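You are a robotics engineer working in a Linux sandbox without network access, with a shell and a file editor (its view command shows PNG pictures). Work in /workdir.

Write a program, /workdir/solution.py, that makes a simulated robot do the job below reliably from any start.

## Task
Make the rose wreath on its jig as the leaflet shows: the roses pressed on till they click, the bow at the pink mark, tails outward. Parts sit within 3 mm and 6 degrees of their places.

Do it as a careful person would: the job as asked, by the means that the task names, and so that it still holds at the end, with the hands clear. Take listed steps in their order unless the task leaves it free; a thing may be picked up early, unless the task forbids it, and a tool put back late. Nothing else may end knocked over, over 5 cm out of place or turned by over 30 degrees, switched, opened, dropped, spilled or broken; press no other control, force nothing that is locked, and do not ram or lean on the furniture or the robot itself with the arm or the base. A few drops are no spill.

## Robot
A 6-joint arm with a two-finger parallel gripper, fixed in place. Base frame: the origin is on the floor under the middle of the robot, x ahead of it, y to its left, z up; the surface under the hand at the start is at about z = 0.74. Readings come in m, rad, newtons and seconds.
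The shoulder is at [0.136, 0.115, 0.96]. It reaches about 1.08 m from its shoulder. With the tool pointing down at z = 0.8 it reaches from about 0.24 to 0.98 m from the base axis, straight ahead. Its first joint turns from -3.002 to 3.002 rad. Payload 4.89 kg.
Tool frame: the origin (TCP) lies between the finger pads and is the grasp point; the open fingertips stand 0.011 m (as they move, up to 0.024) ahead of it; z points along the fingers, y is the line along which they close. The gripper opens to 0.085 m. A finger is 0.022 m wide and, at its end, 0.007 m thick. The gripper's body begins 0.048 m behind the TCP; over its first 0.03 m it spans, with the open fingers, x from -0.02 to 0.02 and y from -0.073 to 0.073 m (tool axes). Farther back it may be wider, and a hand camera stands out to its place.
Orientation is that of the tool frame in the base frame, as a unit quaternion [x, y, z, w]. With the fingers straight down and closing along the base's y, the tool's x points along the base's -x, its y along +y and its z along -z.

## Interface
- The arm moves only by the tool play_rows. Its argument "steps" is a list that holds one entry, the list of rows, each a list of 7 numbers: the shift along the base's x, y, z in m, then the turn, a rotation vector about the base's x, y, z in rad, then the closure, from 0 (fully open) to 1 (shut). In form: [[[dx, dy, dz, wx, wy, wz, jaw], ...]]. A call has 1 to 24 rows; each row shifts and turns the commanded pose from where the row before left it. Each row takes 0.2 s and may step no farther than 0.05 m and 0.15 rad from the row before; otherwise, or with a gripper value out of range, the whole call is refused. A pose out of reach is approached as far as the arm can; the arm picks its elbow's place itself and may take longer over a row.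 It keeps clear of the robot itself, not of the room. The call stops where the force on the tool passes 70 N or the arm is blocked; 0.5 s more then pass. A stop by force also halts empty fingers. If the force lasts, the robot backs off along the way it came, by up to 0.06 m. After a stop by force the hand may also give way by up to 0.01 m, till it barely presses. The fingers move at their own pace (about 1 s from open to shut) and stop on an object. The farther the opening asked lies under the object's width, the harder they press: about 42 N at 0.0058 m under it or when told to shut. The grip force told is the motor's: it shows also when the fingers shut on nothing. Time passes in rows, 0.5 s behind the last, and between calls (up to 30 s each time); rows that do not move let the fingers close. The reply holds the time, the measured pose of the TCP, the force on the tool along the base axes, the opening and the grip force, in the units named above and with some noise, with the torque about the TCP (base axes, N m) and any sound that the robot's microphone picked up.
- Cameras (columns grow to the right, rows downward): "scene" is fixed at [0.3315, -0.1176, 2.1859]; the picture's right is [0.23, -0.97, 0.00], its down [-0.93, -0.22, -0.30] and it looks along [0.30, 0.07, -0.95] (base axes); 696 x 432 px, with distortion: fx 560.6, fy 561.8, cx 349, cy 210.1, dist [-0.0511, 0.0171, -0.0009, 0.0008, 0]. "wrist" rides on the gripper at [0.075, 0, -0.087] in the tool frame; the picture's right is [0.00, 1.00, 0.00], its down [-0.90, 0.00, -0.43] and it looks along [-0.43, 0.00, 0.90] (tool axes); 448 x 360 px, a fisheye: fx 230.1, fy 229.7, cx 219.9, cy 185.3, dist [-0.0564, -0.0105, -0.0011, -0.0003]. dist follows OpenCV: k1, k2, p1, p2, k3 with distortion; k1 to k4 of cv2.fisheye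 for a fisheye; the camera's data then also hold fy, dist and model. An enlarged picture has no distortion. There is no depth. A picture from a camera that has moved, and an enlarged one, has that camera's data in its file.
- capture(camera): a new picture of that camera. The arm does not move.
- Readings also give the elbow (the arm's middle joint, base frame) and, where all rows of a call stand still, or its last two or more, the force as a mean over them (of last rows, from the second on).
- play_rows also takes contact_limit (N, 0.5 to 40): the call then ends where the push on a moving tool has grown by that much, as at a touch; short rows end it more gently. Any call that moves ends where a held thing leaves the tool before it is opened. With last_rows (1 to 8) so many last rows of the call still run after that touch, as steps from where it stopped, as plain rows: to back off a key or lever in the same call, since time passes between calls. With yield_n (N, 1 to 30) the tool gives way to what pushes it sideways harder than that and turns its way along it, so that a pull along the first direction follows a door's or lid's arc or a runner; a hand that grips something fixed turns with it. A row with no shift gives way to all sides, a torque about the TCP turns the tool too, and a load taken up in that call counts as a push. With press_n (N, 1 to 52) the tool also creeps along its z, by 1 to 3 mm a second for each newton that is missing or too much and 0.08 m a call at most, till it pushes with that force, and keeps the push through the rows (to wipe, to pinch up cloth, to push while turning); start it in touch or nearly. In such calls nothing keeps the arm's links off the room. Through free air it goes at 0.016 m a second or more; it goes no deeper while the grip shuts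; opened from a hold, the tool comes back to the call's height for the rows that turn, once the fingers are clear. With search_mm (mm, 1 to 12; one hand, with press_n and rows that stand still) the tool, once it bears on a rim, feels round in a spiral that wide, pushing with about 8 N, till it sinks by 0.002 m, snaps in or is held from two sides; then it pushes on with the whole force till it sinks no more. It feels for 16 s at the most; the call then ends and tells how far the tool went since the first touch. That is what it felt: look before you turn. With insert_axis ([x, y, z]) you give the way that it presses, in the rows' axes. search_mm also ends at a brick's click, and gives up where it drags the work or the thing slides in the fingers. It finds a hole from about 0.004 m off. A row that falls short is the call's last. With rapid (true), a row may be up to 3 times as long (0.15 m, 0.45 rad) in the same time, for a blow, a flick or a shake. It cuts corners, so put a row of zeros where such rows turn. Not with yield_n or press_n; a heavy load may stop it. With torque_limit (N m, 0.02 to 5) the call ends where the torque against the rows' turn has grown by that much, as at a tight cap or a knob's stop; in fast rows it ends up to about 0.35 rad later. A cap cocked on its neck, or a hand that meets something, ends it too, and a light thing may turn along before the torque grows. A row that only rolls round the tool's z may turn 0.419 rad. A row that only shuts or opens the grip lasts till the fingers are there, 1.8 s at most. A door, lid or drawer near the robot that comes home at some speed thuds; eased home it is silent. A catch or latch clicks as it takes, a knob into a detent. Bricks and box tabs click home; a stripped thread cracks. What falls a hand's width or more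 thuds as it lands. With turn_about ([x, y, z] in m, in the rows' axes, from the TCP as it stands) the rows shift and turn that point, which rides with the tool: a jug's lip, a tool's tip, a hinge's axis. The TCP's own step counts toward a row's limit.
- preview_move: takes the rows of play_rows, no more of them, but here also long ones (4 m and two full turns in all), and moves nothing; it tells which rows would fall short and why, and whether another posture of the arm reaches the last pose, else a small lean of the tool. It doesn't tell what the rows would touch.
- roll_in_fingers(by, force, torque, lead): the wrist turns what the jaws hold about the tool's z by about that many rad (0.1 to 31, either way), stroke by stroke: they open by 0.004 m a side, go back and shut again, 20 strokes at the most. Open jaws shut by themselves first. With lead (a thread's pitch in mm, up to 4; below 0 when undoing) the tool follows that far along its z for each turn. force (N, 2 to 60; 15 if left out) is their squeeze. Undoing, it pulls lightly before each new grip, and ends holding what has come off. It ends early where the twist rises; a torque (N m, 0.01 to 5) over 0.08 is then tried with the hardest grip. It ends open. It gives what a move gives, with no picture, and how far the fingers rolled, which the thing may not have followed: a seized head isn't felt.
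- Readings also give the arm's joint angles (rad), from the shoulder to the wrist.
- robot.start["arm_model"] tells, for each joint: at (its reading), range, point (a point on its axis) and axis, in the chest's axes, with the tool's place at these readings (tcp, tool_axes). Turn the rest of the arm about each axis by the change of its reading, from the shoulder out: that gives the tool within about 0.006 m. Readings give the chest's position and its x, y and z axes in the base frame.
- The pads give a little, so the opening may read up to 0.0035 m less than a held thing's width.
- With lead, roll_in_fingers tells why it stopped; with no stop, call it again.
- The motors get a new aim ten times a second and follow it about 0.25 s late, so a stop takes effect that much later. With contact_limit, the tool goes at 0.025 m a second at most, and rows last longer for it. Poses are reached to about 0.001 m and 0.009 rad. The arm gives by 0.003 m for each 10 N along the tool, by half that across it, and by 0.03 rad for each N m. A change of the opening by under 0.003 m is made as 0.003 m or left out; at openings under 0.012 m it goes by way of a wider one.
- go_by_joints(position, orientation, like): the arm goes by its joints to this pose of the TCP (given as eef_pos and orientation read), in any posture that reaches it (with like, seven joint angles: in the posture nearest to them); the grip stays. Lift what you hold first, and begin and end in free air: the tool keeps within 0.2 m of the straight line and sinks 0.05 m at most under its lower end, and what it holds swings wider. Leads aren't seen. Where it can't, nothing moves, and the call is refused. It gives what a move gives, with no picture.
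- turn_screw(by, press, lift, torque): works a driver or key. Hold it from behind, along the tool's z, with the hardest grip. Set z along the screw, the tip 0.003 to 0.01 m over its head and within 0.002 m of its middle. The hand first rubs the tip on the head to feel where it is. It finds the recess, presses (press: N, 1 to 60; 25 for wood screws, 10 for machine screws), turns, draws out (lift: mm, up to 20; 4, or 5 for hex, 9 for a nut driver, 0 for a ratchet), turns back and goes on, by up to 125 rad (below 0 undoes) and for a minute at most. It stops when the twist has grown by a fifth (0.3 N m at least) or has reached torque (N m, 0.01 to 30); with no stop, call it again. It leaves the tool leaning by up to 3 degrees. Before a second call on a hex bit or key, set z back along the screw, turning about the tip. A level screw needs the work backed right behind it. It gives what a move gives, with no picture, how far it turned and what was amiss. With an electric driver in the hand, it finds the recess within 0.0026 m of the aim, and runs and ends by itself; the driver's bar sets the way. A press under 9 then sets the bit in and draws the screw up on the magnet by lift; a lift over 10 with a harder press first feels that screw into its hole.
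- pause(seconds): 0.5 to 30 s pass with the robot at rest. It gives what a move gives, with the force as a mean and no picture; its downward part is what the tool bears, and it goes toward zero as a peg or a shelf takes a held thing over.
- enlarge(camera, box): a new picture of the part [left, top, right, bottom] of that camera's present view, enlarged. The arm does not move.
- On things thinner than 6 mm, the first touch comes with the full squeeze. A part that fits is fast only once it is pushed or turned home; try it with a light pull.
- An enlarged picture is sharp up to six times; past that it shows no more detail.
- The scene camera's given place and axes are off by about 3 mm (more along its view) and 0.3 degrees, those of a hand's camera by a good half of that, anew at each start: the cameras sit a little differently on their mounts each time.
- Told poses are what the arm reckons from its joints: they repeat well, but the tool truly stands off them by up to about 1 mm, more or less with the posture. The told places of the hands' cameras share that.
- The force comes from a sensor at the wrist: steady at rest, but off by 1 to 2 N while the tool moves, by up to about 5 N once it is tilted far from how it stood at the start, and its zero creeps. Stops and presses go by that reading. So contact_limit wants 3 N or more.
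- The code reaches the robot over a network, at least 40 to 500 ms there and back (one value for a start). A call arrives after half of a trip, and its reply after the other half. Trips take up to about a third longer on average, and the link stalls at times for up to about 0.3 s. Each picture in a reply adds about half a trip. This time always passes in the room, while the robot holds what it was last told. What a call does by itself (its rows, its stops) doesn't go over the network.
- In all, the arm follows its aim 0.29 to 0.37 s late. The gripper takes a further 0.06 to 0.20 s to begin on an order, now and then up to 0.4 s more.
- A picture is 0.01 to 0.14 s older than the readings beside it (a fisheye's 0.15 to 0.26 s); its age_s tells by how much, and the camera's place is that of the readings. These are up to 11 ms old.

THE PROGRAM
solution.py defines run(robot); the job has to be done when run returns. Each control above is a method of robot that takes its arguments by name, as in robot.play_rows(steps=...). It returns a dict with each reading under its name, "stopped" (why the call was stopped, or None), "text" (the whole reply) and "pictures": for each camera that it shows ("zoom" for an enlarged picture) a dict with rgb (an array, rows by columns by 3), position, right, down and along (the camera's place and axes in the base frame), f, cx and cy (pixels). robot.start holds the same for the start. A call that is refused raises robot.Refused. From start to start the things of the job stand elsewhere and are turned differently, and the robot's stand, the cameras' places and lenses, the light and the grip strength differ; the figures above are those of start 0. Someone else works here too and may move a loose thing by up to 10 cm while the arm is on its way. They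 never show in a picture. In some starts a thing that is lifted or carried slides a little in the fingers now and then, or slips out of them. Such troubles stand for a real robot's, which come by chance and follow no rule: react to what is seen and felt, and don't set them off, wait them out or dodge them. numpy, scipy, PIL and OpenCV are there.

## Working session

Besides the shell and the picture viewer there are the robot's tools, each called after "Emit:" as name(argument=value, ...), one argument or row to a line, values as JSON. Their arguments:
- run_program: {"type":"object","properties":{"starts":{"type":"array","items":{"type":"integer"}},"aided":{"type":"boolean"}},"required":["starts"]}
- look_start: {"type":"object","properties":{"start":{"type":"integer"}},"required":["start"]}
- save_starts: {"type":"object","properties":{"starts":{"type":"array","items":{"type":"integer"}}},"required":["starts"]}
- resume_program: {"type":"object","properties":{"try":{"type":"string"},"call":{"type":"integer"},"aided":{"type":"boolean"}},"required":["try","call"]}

Start 0 reads:
t: 0.0
eef_pos: [0.6049, -0.2008, 1.0631]
orientation: [0.0, 1.0, 0.0, 0.0]
wrist_force: [0.0, 0.0, 0.0]
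moment: [0.0, 0.0, 0.0]
opening: 0.0853
finger_force: 0.0
joint angles: [-0.585, 0.188, 0.0, 1.567, 1.756, 1.571, -0.586]
elbow: [0.1311, -0.0379, 1.377]
chest position: [-0.0, -0.0001, 0.9601]
chest axes: [[1.0, 0.0, 0.0], [0.0, 1.0, 0.0], [0.0, 0.0, 1.0]]
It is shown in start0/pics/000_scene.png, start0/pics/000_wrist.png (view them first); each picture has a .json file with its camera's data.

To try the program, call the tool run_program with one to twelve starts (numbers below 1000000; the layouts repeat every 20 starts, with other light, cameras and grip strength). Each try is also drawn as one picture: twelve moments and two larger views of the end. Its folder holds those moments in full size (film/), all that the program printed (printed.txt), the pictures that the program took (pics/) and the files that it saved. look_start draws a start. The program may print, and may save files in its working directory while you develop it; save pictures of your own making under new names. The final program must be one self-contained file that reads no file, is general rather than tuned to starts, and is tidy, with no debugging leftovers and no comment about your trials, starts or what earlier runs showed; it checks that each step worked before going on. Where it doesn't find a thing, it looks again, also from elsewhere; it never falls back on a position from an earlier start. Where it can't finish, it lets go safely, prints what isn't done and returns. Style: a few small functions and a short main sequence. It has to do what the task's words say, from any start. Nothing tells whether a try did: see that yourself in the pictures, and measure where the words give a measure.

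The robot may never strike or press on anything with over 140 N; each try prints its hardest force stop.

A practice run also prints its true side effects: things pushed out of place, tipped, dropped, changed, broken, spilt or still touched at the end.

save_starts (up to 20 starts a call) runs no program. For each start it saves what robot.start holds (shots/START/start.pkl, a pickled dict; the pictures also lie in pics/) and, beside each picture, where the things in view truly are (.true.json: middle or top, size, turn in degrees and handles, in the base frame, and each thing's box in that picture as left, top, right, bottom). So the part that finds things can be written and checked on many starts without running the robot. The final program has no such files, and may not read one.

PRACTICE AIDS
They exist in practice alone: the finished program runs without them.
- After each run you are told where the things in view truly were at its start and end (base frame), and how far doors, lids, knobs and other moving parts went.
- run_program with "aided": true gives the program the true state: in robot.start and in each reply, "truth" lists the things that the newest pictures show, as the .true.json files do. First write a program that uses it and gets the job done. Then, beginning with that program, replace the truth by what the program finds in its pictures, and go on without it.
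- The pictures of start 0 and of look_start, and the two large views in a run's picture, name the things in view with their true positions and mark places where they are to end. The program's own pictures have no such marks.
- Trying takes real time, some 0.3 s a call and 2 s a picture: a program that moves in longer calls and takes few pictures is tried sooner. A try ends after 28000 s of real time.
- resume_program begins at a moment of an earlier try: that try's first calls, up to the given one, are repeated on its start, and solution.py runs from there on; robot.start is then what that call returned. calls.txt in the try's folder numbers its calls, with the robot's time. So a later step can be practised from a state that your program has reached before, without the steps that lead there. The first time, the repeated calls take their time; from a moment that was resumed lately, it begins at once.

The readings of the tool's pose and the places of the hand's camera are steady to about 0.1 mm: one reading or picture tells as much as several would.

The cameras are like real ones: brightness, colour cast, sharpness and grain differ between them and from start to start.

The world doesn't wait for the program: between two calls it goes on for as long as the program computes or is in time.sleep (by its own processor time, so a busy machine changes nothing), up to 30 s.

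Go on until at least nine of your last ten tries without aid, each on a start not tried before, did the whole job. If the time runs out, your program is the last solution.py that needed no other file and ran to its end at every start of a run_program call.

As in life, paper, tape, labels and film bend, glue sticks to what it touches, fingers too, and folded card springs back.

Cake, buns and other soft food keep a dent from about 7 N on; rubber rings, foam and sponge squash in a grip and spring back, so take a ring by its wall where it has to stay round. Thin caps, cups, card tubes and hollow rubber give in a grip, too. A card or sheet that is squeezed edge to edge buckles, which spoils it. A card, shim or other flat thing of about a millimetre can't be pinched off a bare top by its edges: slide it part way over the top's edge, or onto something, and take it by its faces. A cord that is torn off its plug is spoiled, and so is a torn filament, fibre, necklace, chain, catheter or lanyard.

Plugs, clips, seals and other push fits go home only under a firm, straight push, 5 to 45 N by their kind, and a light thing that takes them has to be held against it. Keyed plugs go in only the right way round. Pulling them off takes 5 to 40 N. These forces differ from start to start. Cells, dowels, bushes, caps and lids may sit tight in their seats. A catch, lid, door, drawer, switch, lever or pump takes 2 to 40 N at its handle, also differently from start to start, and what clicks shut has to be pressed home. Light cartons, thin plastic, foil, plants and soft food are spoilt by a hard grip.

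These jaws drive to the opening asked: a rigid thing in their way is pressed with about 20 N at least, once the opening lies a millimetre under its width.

```bash
cd /workdir; ls -laR . | head -50; cat start0/pics/*.json; nproc; python3 -c "import cv2, scipy, numpy; print(cv2.__version__, scipy.__version__, numpy.__version__)"; pip list 2>/dev/null
```

```text
.:
total 16
drwxr-xr-x  4 agent agent 4096 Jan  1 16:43 .
drwxr-xr-x 22 root  root  4096 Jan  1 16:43 ..
drwxr-xr-x  2 agent agent 4096 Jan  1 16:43 pics
drwxr-xr-x  3 agent agent 4096 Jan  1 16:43 start0

./pics:
total 8
drwxr-xr-x 2 agent agent 4096 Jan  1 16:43 .
drwxr-xr-x 4 agent agent 4096 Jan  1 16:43 ..

./start0:
total 12
drwxr-xr-x 3 agent agent 4096 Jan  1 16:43 .
drwxr-xr-x 4 agent agent 4096 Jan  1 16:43 ..
drwxr-xr-x 2 agent agent 4096 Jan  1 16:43 pics

./start0/pics:
total 652
drwxr-xr-x 2 agent agent   4096 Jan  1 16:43 .
drwxr-xr-x 3 agent agent   4096 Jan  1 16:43 ..
-rw-r--r-- 1 agent agent    276 Jan  1  1970 000_scene.json
-rw-r--r-- 1 agent agent 412717 Jan  1  1970 000_scene.png
-rw-r--r-- 1 agent agent    271 Jan  1  1970 000_wrist.json
-rw-r--r-- 1 agent agent 236835 Jan  1  1970 000_wrist.png
{"position": [0.3315, -0.1176, 2.1859], "right": [0.235, -0.972, 0.0], "down": [-0.9258, -0.2238, -0.3047], "along": [0.2962, 0.0716, -0.9524], "f": 560.6, "cx": 349.0, "cy": 210.1, "fy": 561.8, "dist": [-0.0511, 0.0171, -0.0009, 0.0008, 0], "model": "radial", "age_s": 0.047}{"position": [0.5293, -0.2014, 1.1496], "right": [0.0001, 1.0, -0.0002], "down": [0.903, 0.0, 0.4296], "along": [0.4296, -0.0002, -0.903], "f": 230.1, "cx": 219.9, "cy": 185.3, "fy": 229.7, "dist": [-0.0564, -0.0105, -0.0011, -0.0003], "model": "fisheye", "age_s": 0.229}2
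4.12.0 1.16.1 2.3.5
```

View /workdir/start0/pics/000_scene.png

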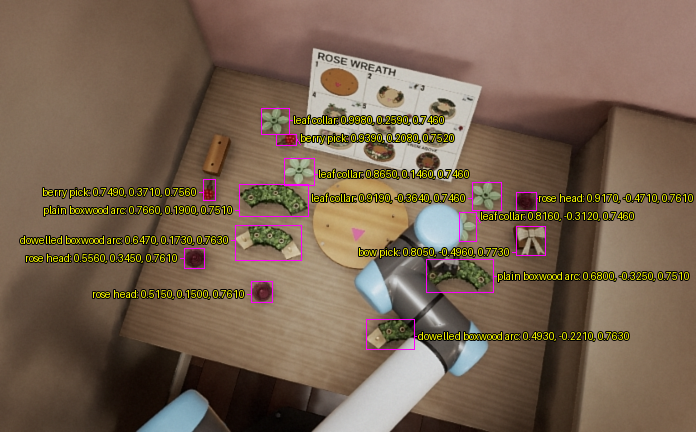

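View /workdir/start0/pics/000_wrist.png

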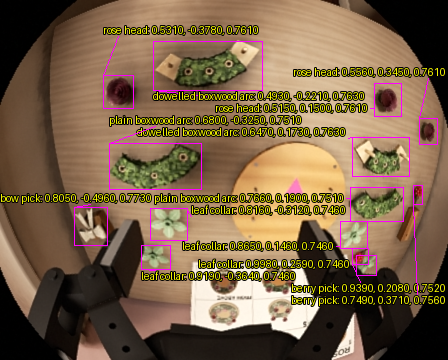

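Emit:
save_starts(
  starts=[0,1,2,3,4,5,6,7,8,9,10,11,12,13,14,15,16,17,18,19],
)

```text
shots/0: start.pkl, pics/000_scene.true.json, pics/000_wrist.true.json
shots/1: start.pkl, pics/000_scene.true.json, pics/000_wrist.true.json
shots/2: start.pkl, pics/000_scene.true.json, pics/000_wrist.true.json
shots/3: start.pkl, pics/000_scene.true.json, pics/000_wrist.true.json
shots/4: start.pkl, pics/000_scene.true.json, pics/000_wrist.true.json
shots/5: start.pkl, pics/000_scene.true.json, pics/000_wrist.true.json
shots/6: start.pkl, pics/000_scene.true.json, pics/000_wrist.true.json
shots/7: start.pkl, pics/000_scene.true.json, pics/000_wrist.true.json
shots/8: start.pkl, pics/000_scene.true.json, pics/000_wrist.true.json
shots/9: start.pkl, pics/000_scene.true.json, pics/000_wrist.true.json
shots/10: start.pkl, pics/000_scene.true.json, pics/000_wrist.true.json
shots/11: start.pkl, pics/000_scene.true.json, pics/000_wrist.true.json
shots/12: start.pkl, pics/000_scene.true.json, pics/000_wrist.true.json
shots/13: start.pkl, pics/000_scene.true.json, pics/000_wrist.true.json
shots/14: start.pkl, pics/000_scene.true.json, pics/000_wrist.true.json
shots/15: start.pkl, pics/000_scene.true.json, pics/000_wrist.true.json
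shots/16: start.pkl, pics/000_scene.true.json, pics/000_wrist.true.json
shots/17: start.pkl, pics/000_scene.true.json, pics/000_wrist.true.json
shots/18: start.pkl, pics/000_scene.true.json, pics/000_wrist.true.json
shots/19: start.pkl, pics/000_scene.true.json, pics/000_wrist.true.json
```

```bash
cd /workdir; ls -R shots | head -40; cat shots/0/pics/*scene*.true.json; which gcc g++ cc; python3 --version; python3 -c "import sklearn" ; python3 -c "import torch"; python3 -c "import matplotlib"; free -g
```

```text
shots:
0
1
10
11
12
13
14
15
16
17
18
19
2
3
4
5
6
7
8
9

shots/0:
pics
start.pkl

shots/0/pics:
000_scene.json
000_scene.png
000_scene.true.json
000_wrist.json
000_wrist.png
000_wrist.true.json

shots/1:
pics
start.pkl

shots/1/pics:
000_scene.json
{"time_s": 0.0, "things": [{"name": "dowelled boxwood arc", "centre": [0.647, 0.173, 0.763], "size": [0.069, 0.182, 0.045], "yaw": 1.0, "tilt": 0, "foot_top_z": [0.74, 0.785], "box": [235, 225, 301, 260]}, {"name": "plain boxwood arc", "centre": [0.766, 0.19, 0.751], "size": [0.069, 0.182, 0.022], "yaw": 3.0, "tilt": 0, "foot_top_z": [0.74, 0.762], "box": [239, 184, 308, 216]}, {"name": "dowelled boxwood arc", "centre": [0.493, -0.221, 0.763], "size": [0.069, 0.182, 0.045], "yaw": 11.0, "tilt": 0, "foot_top_z": [0.74, 0.785], "box": [366, 319, 414, 349]}, {"name": "plain boxwood arc", "centre": [0.68, -0.325, 0.751], "size": [0.069, 0.182, 0.022], "yaw": 9.0, "tilt": 0, "foot_top_z": [0.74, 0.762], "box": [426, 259, 493, 292]}, {"name": "leaf collar", "centre": [0.865, 0.146, 0.746], "size": [0.078, 0.082, 0.012], "yaw": -97.0, "tilt": 0, "foot_top_z": [0.74, 0.752], "box": [284, 158, 314, 185]}, {"name": "leaf collar", "centre": [0.998, 0.259, 0.746], "size": [0.078, 0.082, 0.012], "yaw": 0.0, "tilt": 0, "foot_top_z":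 [0.74, 0.752], "box": [261, 108, 289, 134]}, {"name": "leaf collar", "centre": [0.816, -0.312, 0.746], "size": [0.078, 0.082, 0.012], "yaw": -3.0, "tilt": 0, "foot_top_z": [0.74, 0.752], "box": [459, 212, 476, 241]}, {"name": "leaf collar", "centre": [0.919, -0.364, 0.746], "size": [0.078, 0.082, 0.012], "yaw": -5.0, "tilt": 0, "foot_top_z": [0.74, 0.752], "box": [472, 182, 501, 210]}, {"name": "berry pick", "centre": [0.939, 0.208, 0.752], "size": [0.033, 0.031, 0.058], "yaw": -154.0, "tilt": 70, "foot_top_z": [0.727, 0.777], "box": [276, 134, 296, 145]}, {"name": "berry pick", "centre": [0.749, 0.371, 0.756], "size": [0.033, 0.031, 0.058], "yaw": -83.0, "tilt": 90, "foot_top_z": [0.74, 0.771], "box": [203, 179, 215, 200]}, {"name": "bow pick", "centre": [0.805, -0.496, 0.773], "size": [0.074, 0.073, 0.049], "yaw": -72.0, "tilt": 2, "foot_top_z": [0.747, 0.799], "box": [516, 226, 545, 255]}, {"name": "rose head", "centre": [0.515, 0.15, 0.761], "size": [0.05, 0.049, 0.042], "yaw": 41.0, "tilt": 0, "foot_top_z": [0.74, 0.782], "box": [251, 281, 272, 302]}, {"name": "rose head", "centre": [0.556, 0.345, 0.761], "size": [0.05, 0.049, 0.042], "yaw": -165.0, "tilt": 0, "foot_top_z": [0.74, 0.782], "box": [184, 248, 204, 268]}, {"name": "rose head", "centre": [0.531, -0.378, 0.761], "size": [0.05, 0.049, 0.042], "yaw": -32.0, "tilt": 0, "foot_top_z": [0.74, 0.782]}, {"name": "rose head", "centre": [0.917, -0.471, 0.761], "size": [0.05, 0.049, 0.042], "yaw": 33.0, "tilt": 0, "foot_top_z": [0.74, 0.782], "box": [516, 192, 536, 210]}]}Python 3.13.15
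               total        used        free      shared  buff/cache   available
Mem:               3           0           3           0           0           3
Swap:              0           0           0which: no gcc in (/usr/local/sbin:/usr/local/bin:/usr/sbin:/usr/bin:/sbin:/bin)
which: no g++ in (/usr/local/sbin:/usr/local/bin:/usr/sbin:/usr/bin:/sbin:/bin)
which: no cc in (/usr/local/sbin:/usr/local/bin:/usr/sbin:/usr/bin:/sbin:/bin)
Traceback (most recent call last):
  File "<string>", line 1, in <module>
    import sklearn
ModuleNotFoundError: No module named 'sklearn'
Traceback (most recent call last):
  File "<string>", line 1, in <module>
    import torch
ModuleNotFoundError: No module named 'torch'
Traceback (most recent call last):
  File "<string>", line 1, in <module>
    import matplotlib
ModuleNotFoundError: No module named 'matplotlib'
```

```bash
cd /workdir; python3 -c "
import pickle, numpy as np, cv2
s=pickle.load(open('shots/0/start.pkl','rb'))
for k,v in s.items():
    if k=='pictures':
        for c,p in v.items(): print(c,{a:(b.shape if a=='rgb' else b) for a,b in p.items()})
    else: print(k,repr(v))
ims=[cv2.imread(f'shots/{i}/pics/000_scene.png') for i in range(20)]
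for j in range(0,20,6):
    g=ims[j:j+6]
    while len(g)<6: g.append(np.zeros_like(ims[0]))
    cv2.imwrite(f'/tmp/sc{j}.png',np.vstack([np.hstack(g[k:k+2]) for k in range(0,6,2)]))
"

```

```text
stopped None
text 't: 0.0\neef_pos: [0.6049, -0.2008, 1.0631]\norientation: [0.0, 1.0, 0.0, 0.0]\nwrist_force: [0.0, 0.0, 0.0]\nmoment: [0.0, 0.0, 0.0]\nopening: 0.0853\nfinger_force: 0.0\njoint angles: [-0.585, 0.188, 0.0, 1.567, 1.756, 1.571, -0.586]\nelbow: [0.1311, -0.0379, 1.377]\nchest position: [-0.0, -0.0001, 0.9601]\nchest axes: [[1.0, 0.0, 0.0], [0.0, 1.0, 0.0], [0.0, 0.0, 1.0]]'
t 0.0
eef_pos [0.6049, -0.2008, 1.0631]
orientation [0.0, 1.0, 0.0, 0.0]
wrist_force [0.0, 0.0, 0.0]
moment [0.0, 0.0, 0.0]
opening 0.0853
finger_force 0.0
joint angles [-0.585, 0.188, 0.0, 1.567, 1.756, 1.571, -0.586]
elbow [0.1311, -0.0379, 1.377]
chest position [-0.0, -0.0001, 0.9601]
chest axes [[1.0, 0.0, 0.0], [0.0, 1.0, 0.0], [0.0, 0.0, 1.0]]
scene {'position': array([ 0.3315, -0.1176,  2.1859]), 'right': array([ 0.235, -0.972,  0.   ]), 'down': array([-0.9258, -0.2238, -0.3047]), 'along': array([ 0.2962,  0.0716, -0.9524]), 'f': 560.6, 'cx': 349.0, 'cy': 210.1, 'fy': 561.8, 'dist': array([-0.0511,  0.0171, -0.0009,  0.0008,  0.    ]), 'model': 'radial', 'age_s': 0.047, 'rgb': (432, 696, 3)}
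wrist {'position': array([ 0.5293, -0.2014,  1.1496]), 'right': array([ 1.e-04,  1.e+00, -2.e-04]), 'down': array([0.903 , 0.    , 0.4296]), 'along': array([ 4.296e-01, -2.000e-04, -9.030e-01]), 'f': 230.1, 'cx': 219.9, 'cy': 185.3, 'fy': 229.7, 'dist': array([-0.0564, -0.0105, -0.0011, -0.0003]), 'model': 'fisheye', 'age_s': 0.229, 'rgb': (360, 448, 3)}
arm_model {'at': [-0.58556, 0.18919, 0.0, 1.56713, 1.7565, 1.57097, -0.58556], 'range': [[-2.96706, 2.96706], [-1.65806, 1.95477], [0.0, 0.0], [0.03491, 2.86234], [-1.15192, 4.76475], [-2.96706, 2.96706], [-3.05433, 3.05433]], 'point': [[0.06, 0.0, 0.0], [0.1363, 0.115, 0.0], [0.1363, 0.115, 0.0], [0.1305, -0.0384, 0.4174], [0.4516, -0.2513, 0.345], [0.5218, -0.1454, 0.345], [0.6051, -0.2007, 0.245]], 'axis': [[0.0, 0.0, 1.0], [0.5526, 0.8334, 0.0], [0.0, 0.0, 0.0], [0.5526, 0.8334, 0.0], [-0.5526, -0.8334, 0.0], [-0.8334, 0.5526, 0.0001], [-0.0002, -0.0002, -1.0]], 'slides': [False, False, False, False, False, False, False], 'tcp': [0.6051, -0.2007, 0.103], 'tool_axes': [[-1.0, 0.0, 0.0002], [0.0, 1.0, -0.0002], [-0.0002, -0.0002, -1.0]]}
```

View /tmp/sc0.png

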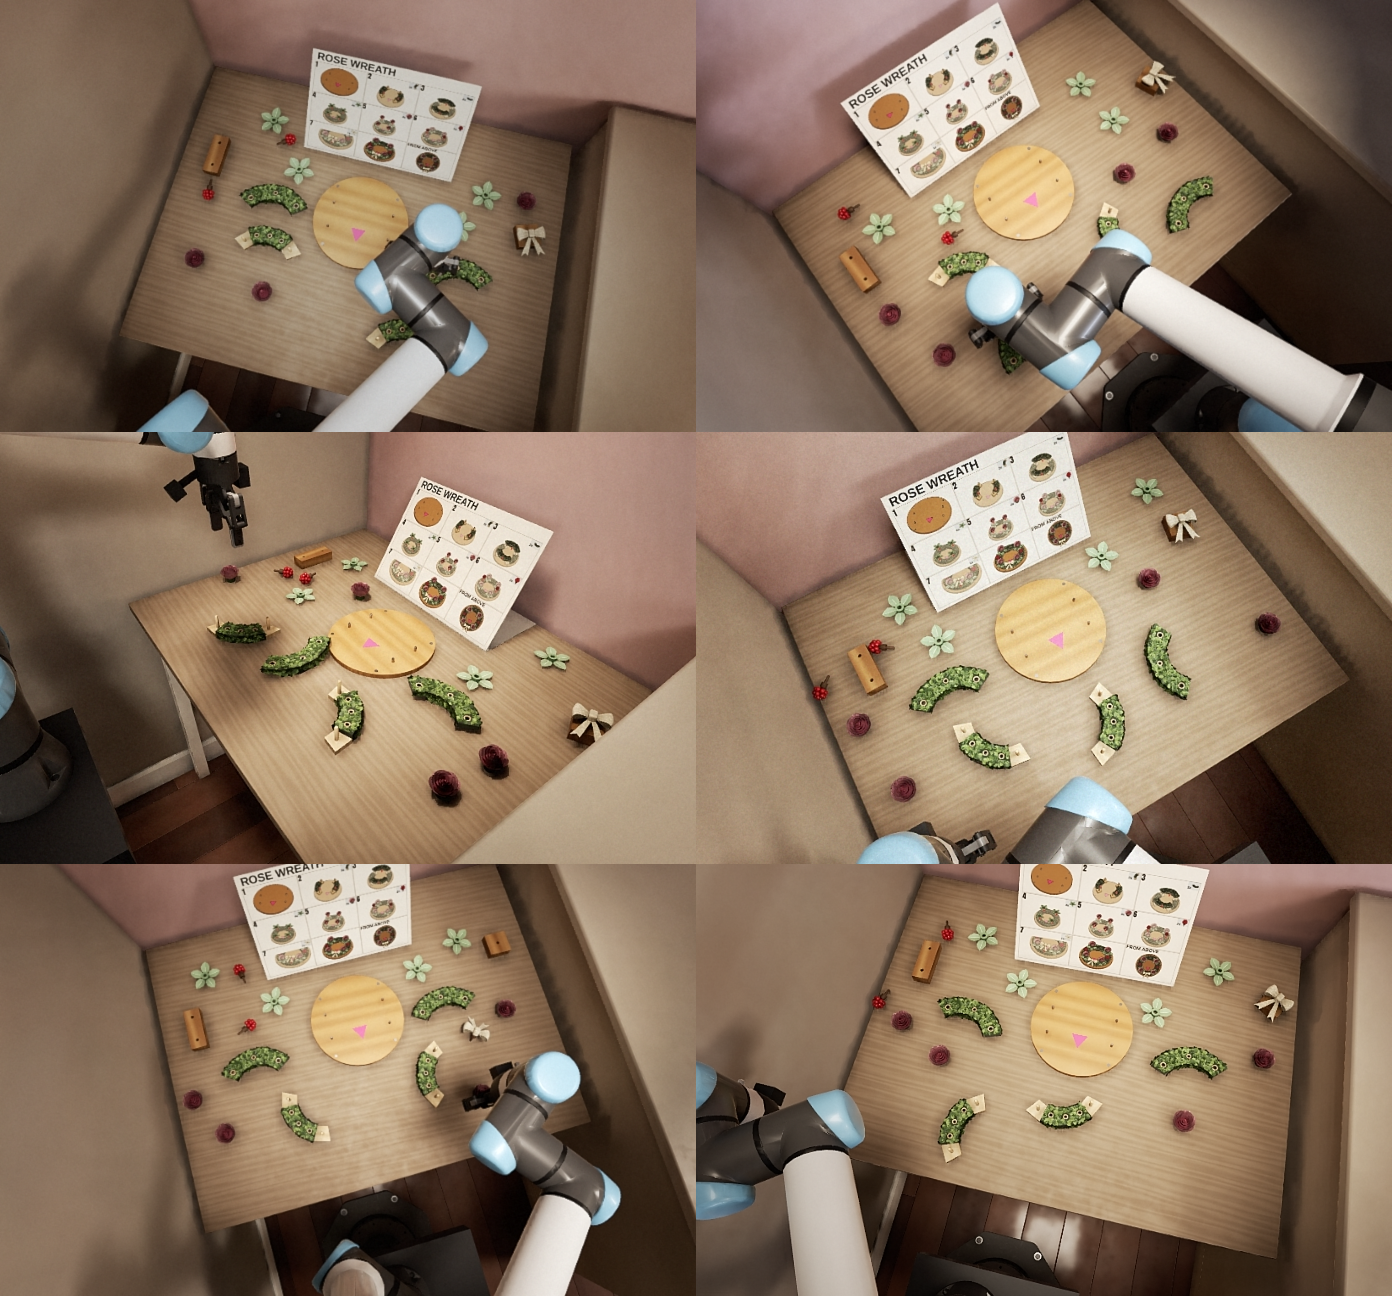

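View /tmp/sc6.png

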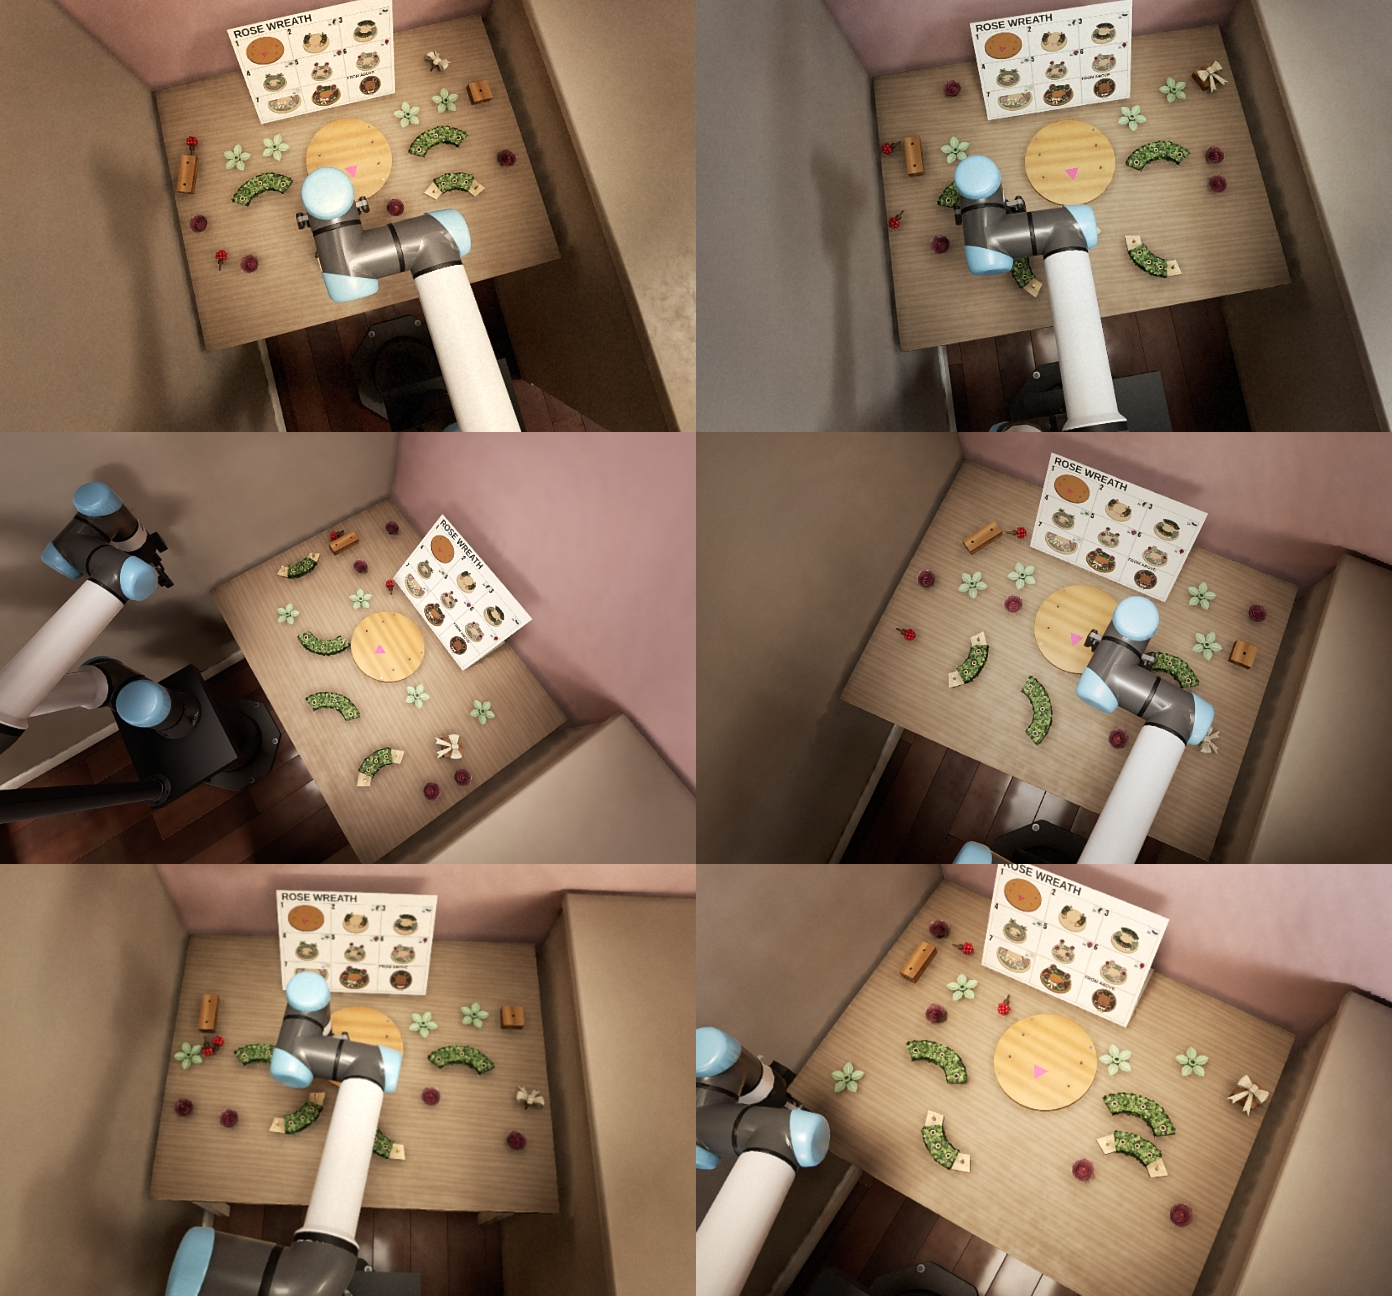

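View /tmp/sc12.png

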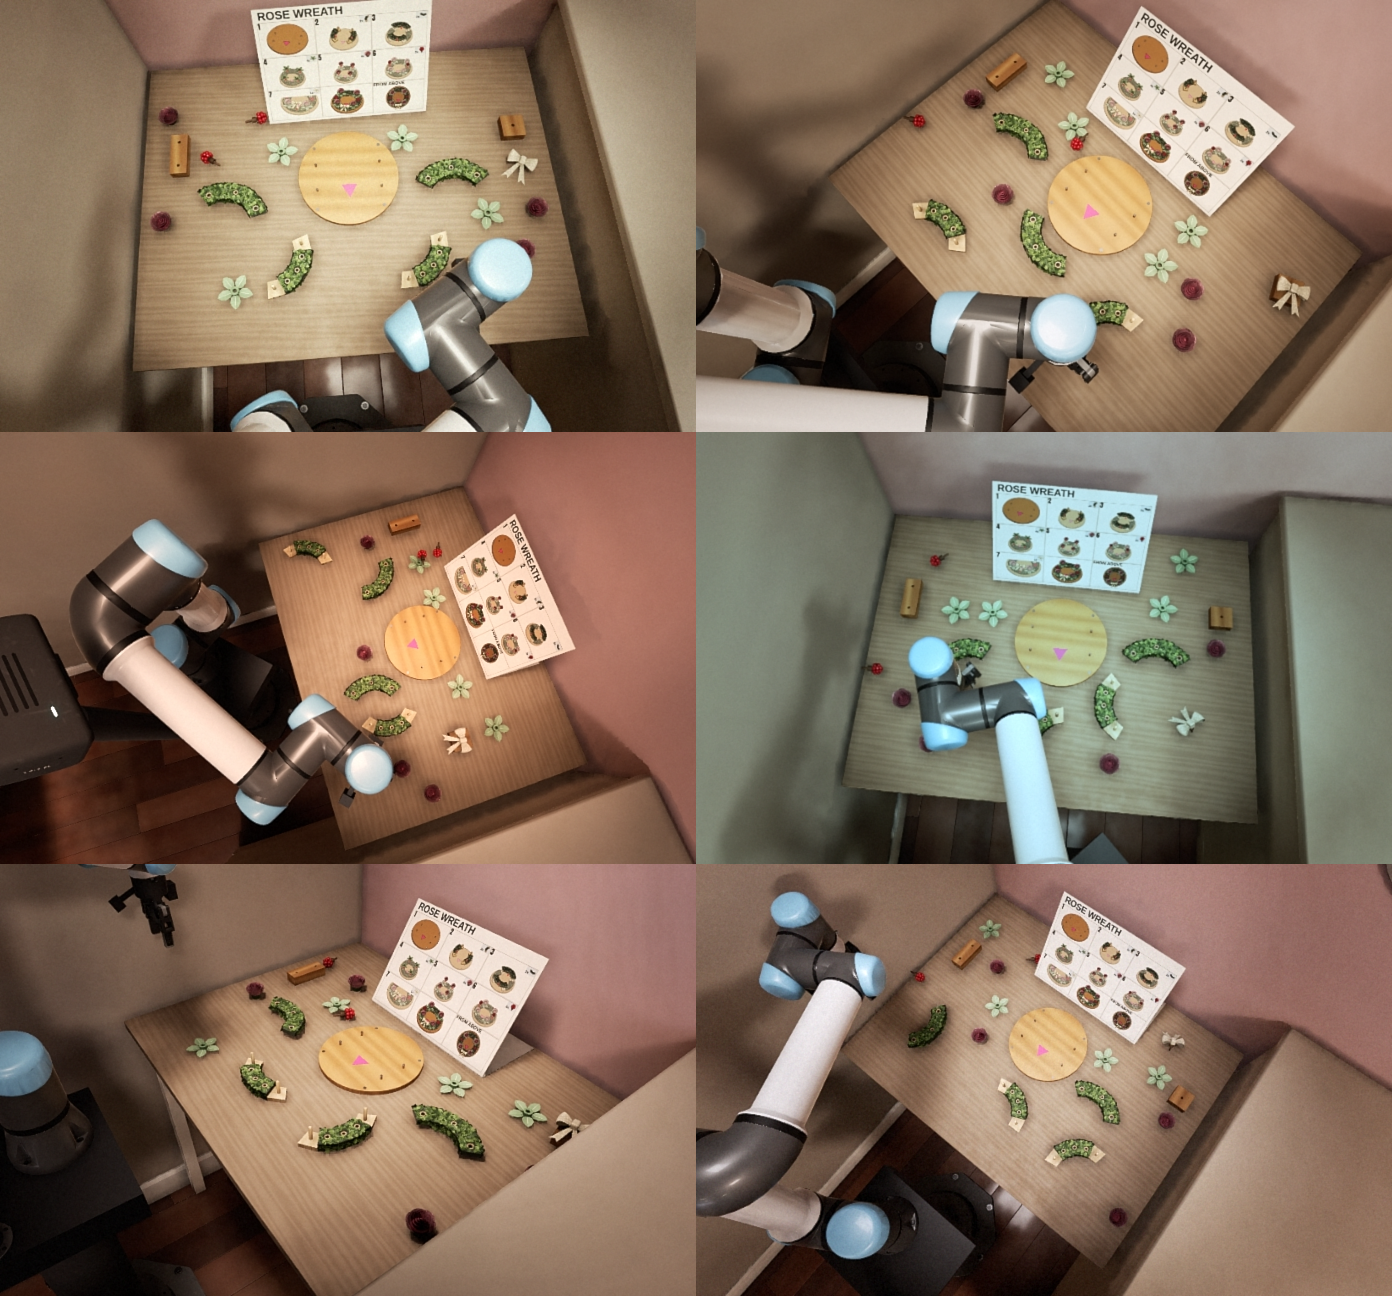

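```bash
cd /workdir; python3 -c "
import json,pickle
for i in range(20):
    s=pickle.load(open(f'shots/{i}/start.pkl','rb'))
    t=json.load(open(f'shots/{i}/pics/000_scene.true.json'))['things']
    print(i,s['eef_pos'],s['orientation'],s['pictures']['scene']['position'],s['pictures']['scene']['f'],s['pictures']['wrist']['f'],s['pictures']['wrist']['rgb'].shape, s['arm_model']['point'][1],s['chest position'],len(t))
    for o in t:
        if 'pick' in o['name'] or o['tilt']>0: print('     ',o['name'],o['centre'],o['size'],o['yaw'],o['tilt'],o['foot_top_z'])
"

```

```text
0 [0.6049, -0.2008, 1.0631] [0.0, 1.0, 0.0, 0.0] [ 0.3315 -0.1176  2.1859] 560.6 230.1 (360, 448, 3) [0.1363, 0.115, 0.0] [-0.0, -0.0001, 0.9601] 15
      berry pick [0.939, 0.208, 0.752] [0.033, 0.031, 0.058] -154.0 70 [0.727, 0.777]
      berry pick [0.749, 0.371, 0.756] [0.033, 0.031, 0.058] -83.0 90 [0.74, 0.771]
      bow pick [0.805, -0.496, 0.773] [0.074, 0.073, 0.049] -72.0 2 [0.747, 0.799]
1 [0.5002, 0.2303, 0.9855] [0.0, 1.0, 0.0, 0.0] [0.3743 0.2424 1.91  ] 492.3 230.1 (360, 448, 3) [0.0314, 0.135, 0.0] [-0.0002, 0.0, 0.96] 15
      berry pick [0.776, 0.207, 0.756] [0.033, 0.031, 0.058] -8.0 90 [0.733, 0.778]
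      berry pick [0.994, 0.372, 0.756] [0.033, 0.031, 0.058] 175.0 90 [0.74, 0.771]
      bow pick [0.773, -0.475, 0.773] [0.074, 0.073, 0.049] -71.0 2 [0.747, 0.799]
2 [0.5238, 0.1405, 1.0478] [0.0, 1.0, 0.0, 0.0] [ 0.2009 -0.6817  1.444 ] 481.0 230.1 (360, 448, 3) [0.0581, 0.138, 0.0] [0.0001, -0.0003, 0.96] 15
      berry pick [0.78, 0.407, 0.756] [0.033, 0.031, 0.058] 37.0 90 [0.74, 0.771]
      berry pick [0.824, 0.339, 0.756] [0.033, 0.031, 0.058] -78.0 90 [0.74, 0.771]
      bow pick [0.93, -0.465, 0.773] [0.074, 0.073, 0.049] -64.0 2 [0.747, 0.799]
3 [0.4003, 0.2698, 1.0896] [0.0, 1.0, 0.0, 0.0] [0.3583 0.1406 1.8863] 532.9 230.1 (360, 448, 3) [0.0118, 0.1293, 0.0] [0.0001, -0.0001, 0.96] 15
      berry pick [0.885, 0.41, 0.756] [0.033, 0.031, 0.058] -139.0 90 [0.74, 0.771]
      berry pick [0.907, 0.257, 0.756] [0.033, 0.031, 0.058] 147.0 90 [0.74, 0.771]
      bow pick [0.822, -0.505, 0.773] [0.074, 0.073, 0.049] -105.0 2 [0.747, 0.799]
4 [0.4482, -0.2992, 0.9964] [0.0, 1.0, 0.0, 0.0] [0.4266 0.0178 1.9112] 438.1 230.1 (360, 448, 3) [0.1709, 0.0821, 0.0] [0.0001, -0.0, 0.9602] 15
      berry pick [0.972, 0.177, 0.756] [0.033, 0.031, 0.058] 101.0 90 [0.74, 0.771]
      berry pick [0.817, 0.199, 0.756] [0.033, 0.031, 0.058] 24.0 90 [0.74, 0.771]
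      bow pick [0.643, -0.402, 0.753] [0.074, 0.073, 0.049] 50.0 28 [0.715, 0.792]
5 [0.3203, 0.3497, 1.044] [0.0, 1.0, 0.0, 0.0] [ 0.2556 -0.1219  1.8909] 494.1 230.1 (360, 448, 3) [-0.02, 0.1124, 0.0] [-0.0001, 0.0001, 0.9599] 15
      berry pick [0.954, 0.307, 0.756] [0.033, 0.031, 0.058] -71.0 90 [0.74, 0.771]
      berry pick [0.723, 0.412, 0.756] [0.033, 0.031, 0.058] -110.0 90 [0.74, 0.771]
      bow pick [0.916, -0.552, 0.773] [0.074, 0.073, 0.049] -126.0 2 [0.747, 0.799]
6 [0.6142, 0.1356, 1.0642] [0.0, 1.0, 0.0, -0.001] [0.5051 0.1402 1.9049] 400.8 230.1 (360, 448, 3) [0.0595, 0.138, 0.0] [-0.0001, 0.0001, 0.96] 15
      berry pick [0.967, 0.495, 0.756] [0.033, 0.031, 0.058] 80.0 90 [0.74, 0.771]
      berry pick [0.614, 0.481, 0.756] [0.033, 0.031, 0.058] 72.0 90 [0.74, 0.771]
      bow pick [1.042, -0.293, 0.753] [0.074, 0.073, 0.049] 36.0 28 [0.715, 0.792]
7 [0.547, 0.122, 1.0828] [0.0, 1.0, 0.0, 0.001] [0.2403 0.0561 2.2473] 560.6 230.1 (360, 448, 3) [0.0634, 0.138, 0.0] [-0.0, 0.0, 0.9601] 15
      berry pick [0.89, 0.392, 0.756] [0.033, 0.031, 0.058] -159.0 90 [0.74, 0.771]
      berry pick [0.676, 0.398, 0.756] [0.033, 0.031, 0.058] -133.0 90 [0.74, 0.771]
      bow pick [0.934, -0.553, 0.773] [0.074, 0.073, 0.049] -67.0 2 [0.747, 0.799]
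8 [0.2669, 0.2812, 1.0734] [0.002, 1.0, 0.0, 0.0] [ 0.4331 -0.4175  1.9211] 357.7 230.1 (360, 448, 3) [-0.0112, 0.1182, 0.0] [0.0, -0.0, 0.9601] 15
      berry pick [0.892, 0.028, 0.756] [0.033, 0.031, 0.058] 153.0 90 [0.74, 0.771]
      berry pick [0.849, 0.33, 0.756] [0.033, 0.031, 0.058] -89.0 90 [0.74, 0.771]
      bow pick [0.723, -0.53, 0.773] [0.074, 0.073, 0.049] -119.0 2 [0.747, 0.799]
9 [0.6309, 0.0817, 1.0768] [0.002, 1.0, 0.001, 0.001] [0.3093 0.1062 2.2437] 560.6 230.1 (360, 448, 3) [0.0728, 0.1374, 0.0] [0.0001, -0.0002, 0.9601] 15
      berry pick [0.954, 0.481, 0.756] [0.033, 0.031, 0.058] 22.0 90 [0.74, 0.771]
      berry pick [0.556, 0.641, 0.756] [0.033, 0.031, 0.058] -2.0 90 [0.74, 0.771]
      bow pick [0.606, -0.225, 0.753] [0.074, 0.073, 0.049] 14.0 28 [0.715, 0.792]
10 [0.6113, 0.0389, 1.0541] [0.0, 1.0, -0.001, 0.0] [ 0.1318 -0.0556  2.2011] 560.6 230.1 (360, 448, 3) [0.0839, 0.1359, 0.0] [0.0, -0.0, 0.9601] 15
      berry pick [0.748, 0.347, 0.756] [0.033, 0.031, 0.058] 82.0 90 [0.74, 0.771]
      berry pick [0.743, 0.373, 0.765] [0.033, 0.031, 0.058] -18.0 135 [0.73, 0.8]
      bow pick [0.623, -0.519, 0.753] [0.074, 0.073, 0.049] 77.0 28 [0.715, 0.792]
11 [0.4001, 0.2821, 0.9962] [0.0, 1.0, 0.0, -0.001] [ 0.37   -0.2883  1.9581] 531.8 230.1 (360, 448, 3) [0.0083, 0.1279, 0.0] [-0.0001, -0.0001, 0.9601] 15
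      berry pick [0.993, 0.301, 0.756] [0.033, 0.031, 0.058] 11.0 90 [0.74, 0.771]
      berry pick [0.897, 0.113, 0.756] [0.033, 0.031, 0.058] -79.0 90 [0.74, 0.771]
      bow pick [0.943, -0.518, 0.773] [0.074, 0.073, 0.049] -105.0 2 [0.747, 0.799]
12 [0.3768, -0.2582, 1.0549] [0.0, 1.0, 0.0, 0.0] [ 0.2558 -0.0657  1.9305] 503.0 230.1 (360, 448, 3) [0.1774, 0.0725, 0.0] [-0.0, 0.0001, 0.9602] 15
      berry pick [0.831, 0.251, 0.756] [0.033, 0.031, 0.058] 143.0 90 [0.74, 0.771]
      berry pick [0.941, 0.133, 0.756] [0.033, 0.031, 0.058] 14.0 90 [0.74, 0.771]
      bow pick [0.752, -0.537, 0.753] [0.074, 0.073, 0.049] -120.0 28 [0.715, 0.792]
13 [0.4817, -0.2808, 1.0412] [0.001, 1.0, 0.001, 0.0] [ 0.421  -0.3137  1.9125] 509.4 230.1 (360, 448, 3) [0.1642, 0.0905, 0.0] [0.0, 0.0, 0.96] 15
      berry pick [0.895, 0.05, 0.756] [0.033, 0.031, 0.058] -88.0 90 [0.74, 0.771]
      berry pick [0.63, 0.394, 0.756] [0.033, 0.031, 0.058] 30.0 90 [0.74, 0.771]
      bow pick [0.944, -0.561, 0.773] [0.074, 0.073, 0.049] -66.0 2 [0.747, 0.799]
14 [0.054, -0.5826, 1.0336] [0.001, 1.0, 0.0, 0.002] [ 0.0893 -0.5296  1.9088] 359.1 230.1 (360, 448, 3) [0.1939, -0.0334, 0.0] [0.0, -0.0001, 0.96] 16
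      leaf collar [0.72, -0.474, 0.748] [0.078, 0.082, 0.012] 143.0 9 [0.733, 0.762]
      berry pick [0.801, -0.515, 0.756] [0.033, 0.031, 0.058] -72.0 90 [0.74, 0.771]
      berry pick [0.742, -0.48, 0.761] [0.033, 0.031, 0.058] 121.0 95 [0.743, 0.78]
      bow pick [0.217, -0.83, 0.773] [0.074, 0.073, 0.049] -138.0 2 [0.747, 0.799]
15 [0.6011, -0.1392, 0.9845] [-0.001, 1.0, 0.0, -0.001] [ 0.2309 -0.0962  2.2077] 560.6 230.1 (360, 448, 3) [0.1254, 0.1215, 0.0] [0.0001, 0.0, 0.9602] 16
      berry pick [0.878, -0.02, 0.756] [0.033, 0.031, 0.058] -43.0 90 [0.74, 0.771]
      berry pick [1.028, -0.361, 0.756] [0.033, 0.031, 0.058] 172.0 90 [0.74, 0.771]
      bow pick [0.224, -0.57, 0.753] [0.074, 0.073, 0.049] 87.0 28 [0.715, 0.792]
16 [0.4504, 0.3333, 0.9894] [-0.001, 1.0, 0.0, 0.0] [ 0.1205 -0.8707  1.5399] 521.6 230.1 (360, 448, 3) [0.0009, 0.1247, 0.0] [0.0001, -0.0001, 0.9599] 15
      berry pick [0.952, 0.349, 0.756] [0.033, 0.031, 0.058] -77.0 90 [0.74, 0.771]
      berry pick [0.81, 0.082, 0.756] [0.033, 0.031, 0.058] 66.0 90 [0.74, 0.771]
      bow pick [0.905, -0.561, 0.773] [0.074, 0.073, 0.049] -76.0 2 [0.747, 0.799]
17 [0.4886, 0.4108, 1.045] [0.0, 1.0, 0.0, 0.0] [ 0.3765 -0.2877  1.9184] 386.5 230.1 (360, 448, 3) [-0.0105, 0.1186, 0.0] [0.0001, 0.0001, 0.96] 15
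      berry pick [0.978, 0.231, 0.756] [0.033, 0.031, 0.058] 40.0 90 [0.74, 0.771]
      berry pick [0.68, 0.512, 0.756] [0.033, 0.031, 0.058] 4.0 90 [0.74, 0.771]
      bow pick [1.012, -0.313, 0.753] [0.074, 0.073, 0.049] 117.0 28 [0.715, 0.792]
18 [0.3323, -0.3136, 1.0172] [-0.001, 1.0, 0.0, 0.0] [ 0.313  -0.1737  1.8682] 560.6 230.1 (360, 448, 3) [0.1878, 0.052, 0.0] [0.0001, 0.0001, 0.96] 15
      berry pick [0.861, -0.031, 0.756] [0.033, 0.031, 0.058] -128.0 90 [0.74, 0.771]
      berry pick [0.878, -0.321, 0.756] [0.033, 0.031, 0.058] -107.0 90 [0.74, 0.771]
      bow pick [0.494, -0.747, 0.753] [0.074, 0.073, 0.049] -60.0 28 [0.715, 0.792]
19 [0.3684, 0.3036, 1.054] [0.001, 1.0, 0.0, -0.001] [0.381  0.172  1.9268] 495.4 230.1 (360, 448, 3) [-0.0016, 0.1235, 0.0] [0.0001, -0.0, 0.9598] 15
      berry pick [0.842, 0.159, 0.756] [0.033, 0.031, 0.058] -130.0 90 [0.74, 0.771]
      berry pick [0.853, 0.399, 0.756] [0.033, 0.031, 0.058] -41.0 90 [0.74, 0.771]
      bow pick [0.593, -0.205, 0.753] [0.074, 0.073, 0.049] -89.0 28 [0.715, 0.792]
```

```bash
cd /workdir; mkdir -p dev; cat > solution.py <<'EOF'
import numpy as np, cv2, pickle
from scipy.spatial.transform import Rotation as Rot
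def run(robot):
    print(robot.start.get('truth'))
    for box in ([300,40,490,190],[305,45,400,125],[365,55,490,150],[300,95,400,175],[355,105,470,190],[305,170,415,275]):
        r=robot.enlarge(camera='scene',box=box)
        print(r['text'], {k:(v.shape if k=='rgb' else v) for k,v in r['pictures']['zoom'].items()})
    r=robot.play_rows(steps=[[[0.02,0.02,0,0,0,0,0]]*7])
    print(r.keys(), r['text'], r['pictures'].keys())
    r=robot.capture(camera='wrist')
    print(r.keys(), r['text'], r['pictures'].keys())
    r=robot.enlarge(camera='wrist',box=[150,50,300,200])
    print(r['text'], {k:(v.shape if k=='rgb' else v) for k,v in r['pictures']['zoom'].items()})
    r=robot.enlarge(camera='wrist',box=[0,0,448,360])
    print(r['text'], {k:(v.shape if k=='rgb' else v) for k,v in r['pictures']['zoom'].items()})
    r=robot.enlarge(camera='wrist',box=[180,100,260,160])
    print(r['text'], {k:(v.shape if k=='rgb' else v) for k,v in r['pictures']['zoom'].items()})
    r=robot.preview_move(steps=[[[0.5,0.02,0,0,0,0,0]]])
    print(r)
    print([a for a in dir(robot) if not a.startswith('_')])
EOF
```

```text
(no output)
```

Emit:
run_program(
  starts=[0],
  aided=true,
)

```text
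start 0: the program ran to its end; ended at 4 s after 12 calls; force stops 0; side effects: none; picture: runs/002_start0/film.png
truly, at the start (base frame, m): dowelled boxwood arc middle [0.647, 0.173, 0.763], turned 1.0 degrees; plain boxwood arc middle [0.766, 0.19, 0.751], turned 3.0 degrees; dowelled boxwood arc middle [0.493, -0.221, 0.763], turned 11.0 degrees; plain boxwood arc middle [0.68, -0.325, 0.751], turned 9.0 degrees; leaf collar middle [0.865, 0.146, 0.746], turned -97.0 degrees; leaf collar middle [0.998, 0.259, 0.746], turned 0.0 degrees; leaf collar middle [0.816, -0.312, 0.746], turned -3.0 degrees; leaf collar middle [0.919, -0.364, 0.746], turned -5.0 degrees; berry pick middle [0.939, 0.208, 0.752], turned -154.0 degrees; berry pick middle [0.749, 0.371, 0.756], turned -83.0 degrees; bow pick middle [0.805, -0.496, 0.773], turned -72.0 degrees; rose head middle [0.515, 0.15, 0.761], turned 41.0 degrees; rose head middle [0.556, 0.345, 0.761], turned -165.0 degrees; rose head middle [0.531, -0.378, 0.761], turned -32.0 degrees; rose head middle [0.917, -0.471, 0.761], turned 33.0 degrees
truly, at the end (base frame, m): dowelled boxwood arc middle [0.647, 0.173, 0.763], turned 1.0 degrees; plain boxwood arc middle [0.766, 0.19, 0.751], turned 3.0 degrees; dowelled boxwood arc middle [0.493, -0.221, 0.763], turned 11.0 degrees; plain boxwood arc middle [0.68, -0.325, 0.751], turned 9.0 degrees; leaf collar middle [0.865, 0.146, 0.746], turned -97.0 degrees; leaf collar middle [0.998, 0.259, 0.746], turned 0.0 degrees; leaf collar middle [0.816, -0.312, 0.746], turned -3.0 degrees; leaf collar middle [0.919, -0.364, 0.746], turned -5.0 degrees; berry pick middle [0.939, 0.208, 0.752], turned -154.0 degrees; berry pick middle [0.749, 0.371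, 0.756], turned -83.0 degrees; bow pick middle [0.805, -0.496, 0.773], turned -72.0 degrees; rose head middle [0.515, 0.15, 0.761], turned 41.0 degrees; rose head middle [0.556, 0.345, 0.761], turned -165.0 degrees; rose head middle [0.531, -0.378, 0.761], turned -32.0 degrees; rose head middle [0.917, -0.471, 0.761], turned 33.0 degrees; leaflet middle [1.03, -0.056, 0.873], turned -91.0 degrees
would fall short': 'row 1 (row 1: joint 3 at its end (1 is at the shoulder); short by 0.335 m and 0.0 rad; no clear posture reaches the last pose from here)', 'truth': [{'name': 'dowelled boxwood arc', 'centre': [0.647, 0.173, 0.763], 'size': [0.069, 0.182, 0.045], 'yaw': 1.0, 'tilt': 0, 'foot_top_z': [0.74, 0.785]}, {'name': 'plain boxwood arc', 'centre': [0.766, 0.19, 0.751], 'size': [0.069, 0.182, 0.022], 'yaw': 3.0, 'tilt': 0, 'foot_top_z': [0.74, 0.762]}, {'name': 'dowelled boxwood arc', 'centre': [0.493, -0.221, 0.763], 'size': [0.069, 0.182, 0.045], 'yaw': 11.0, 'tilt': 0, 'foot_top_z': [0.74, 0.785]}, {'name': 'plain boxwood arc', 'centre': [0.68, -0.325, 0.751], 'size': [0.069, 0.182, 0.022], 'yaw': 9.0, 'tilt': 0, 'foot_top_z': [0.74, 0.762]}, {'name': 'leaf collar', 'centre': [0.865, 0.146, 0.746], 'size': [0.078, 0.082, 0.012], 'yaw': -97.0, 'tilt': 0, 'foot_top_z': [0.74, 0.752]}, {'name': 'leaf collar', 'centre': [0.998, 0.259, 0.746], 'size': [0.078, 0.082, 0.012], 'yaw': 0.0, 'tilt': 0, 'foot_top_z': [0.74, 0.752]}, {'name': 'leaf collar', 'centre': [0.816, -0.312, 0.746], 'size': [0.078, 0.082, 0.012], 'yaw': -3.0, 'tilt': 0, 'foot_top_z': [0.74, 0.752]}, {'name': 'leaf collar', 'centre': [0.919, -0.364, 0.746], 'size': [0.078, 0.082, 0.012], 'yaw': -5.0, 'tilt': 0, 'foot_top_z': [0.74, 0.752]}, {'name': 'berry pick', 'centre': [0.939, 0.208, 0.752], 'size': [0.033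, 0.031, 0.058], 'yaw': -154.0, 'tilt': 70, 'foot_top_z': [0.727, 0.777]}, {'name': 'berry pick', 'centre': [0.749, 0.371, 0.756], 'size': [0.033, 0.031, 0.058], 'yaw': -83.0, 'tilt': 90, 'foot_top_z': [0.74, 0.771]}, {'name': 'bow pick', 'centre': [0.805, -0.496, 0.773], 'size': [0.074, 0.073, 0.049], 'yaw': -72.0, 'tilt': 2, 'foot_top_z': [0.747, 0.799]}, {'name': 'rose head', 'centre': [0.515, 0.15, 0.761], 'size': [0.05, 0.049, 0.042], 'yaw': 41.0, 'tilt': 0, 'foot_top_z': [0.74, 0.782]}, {'name': 'rose head', 'centre': [0.556, 0.345, 0.761], 'size': [0.05, 0.049, 0.042], 'yaw': -165.0, 'tilt': 0, 'foot_top_z': [0.74, 0.782]}, {'name': 'rose head', 'centre': [0.531, -0.378, 0.761], 'size': [0.05, 0.049, 0.042], 'yaw': -32.0, 'tilt': 0, 'foot_top_z': [0.74, 0.782]}, {'name': 'rose head', 'centre': [0.917, -0.471, 0.761], 'size': [0.05, 0.049, 0.042], 'yaw': 33.0, 'tilt': 0, 'foot_top_z': [0.74, 0.782]}, {'name': 'leaflet', 'centre': [1.03, -0.056, 0.873], 'size': [0.42, 0.193, 0.265], 'yaw': -91.0, 'tilt': 0, 'foot_top_z': [0.74, 1.005]}], 'pictures': {}}
['Refused', 'start']
```

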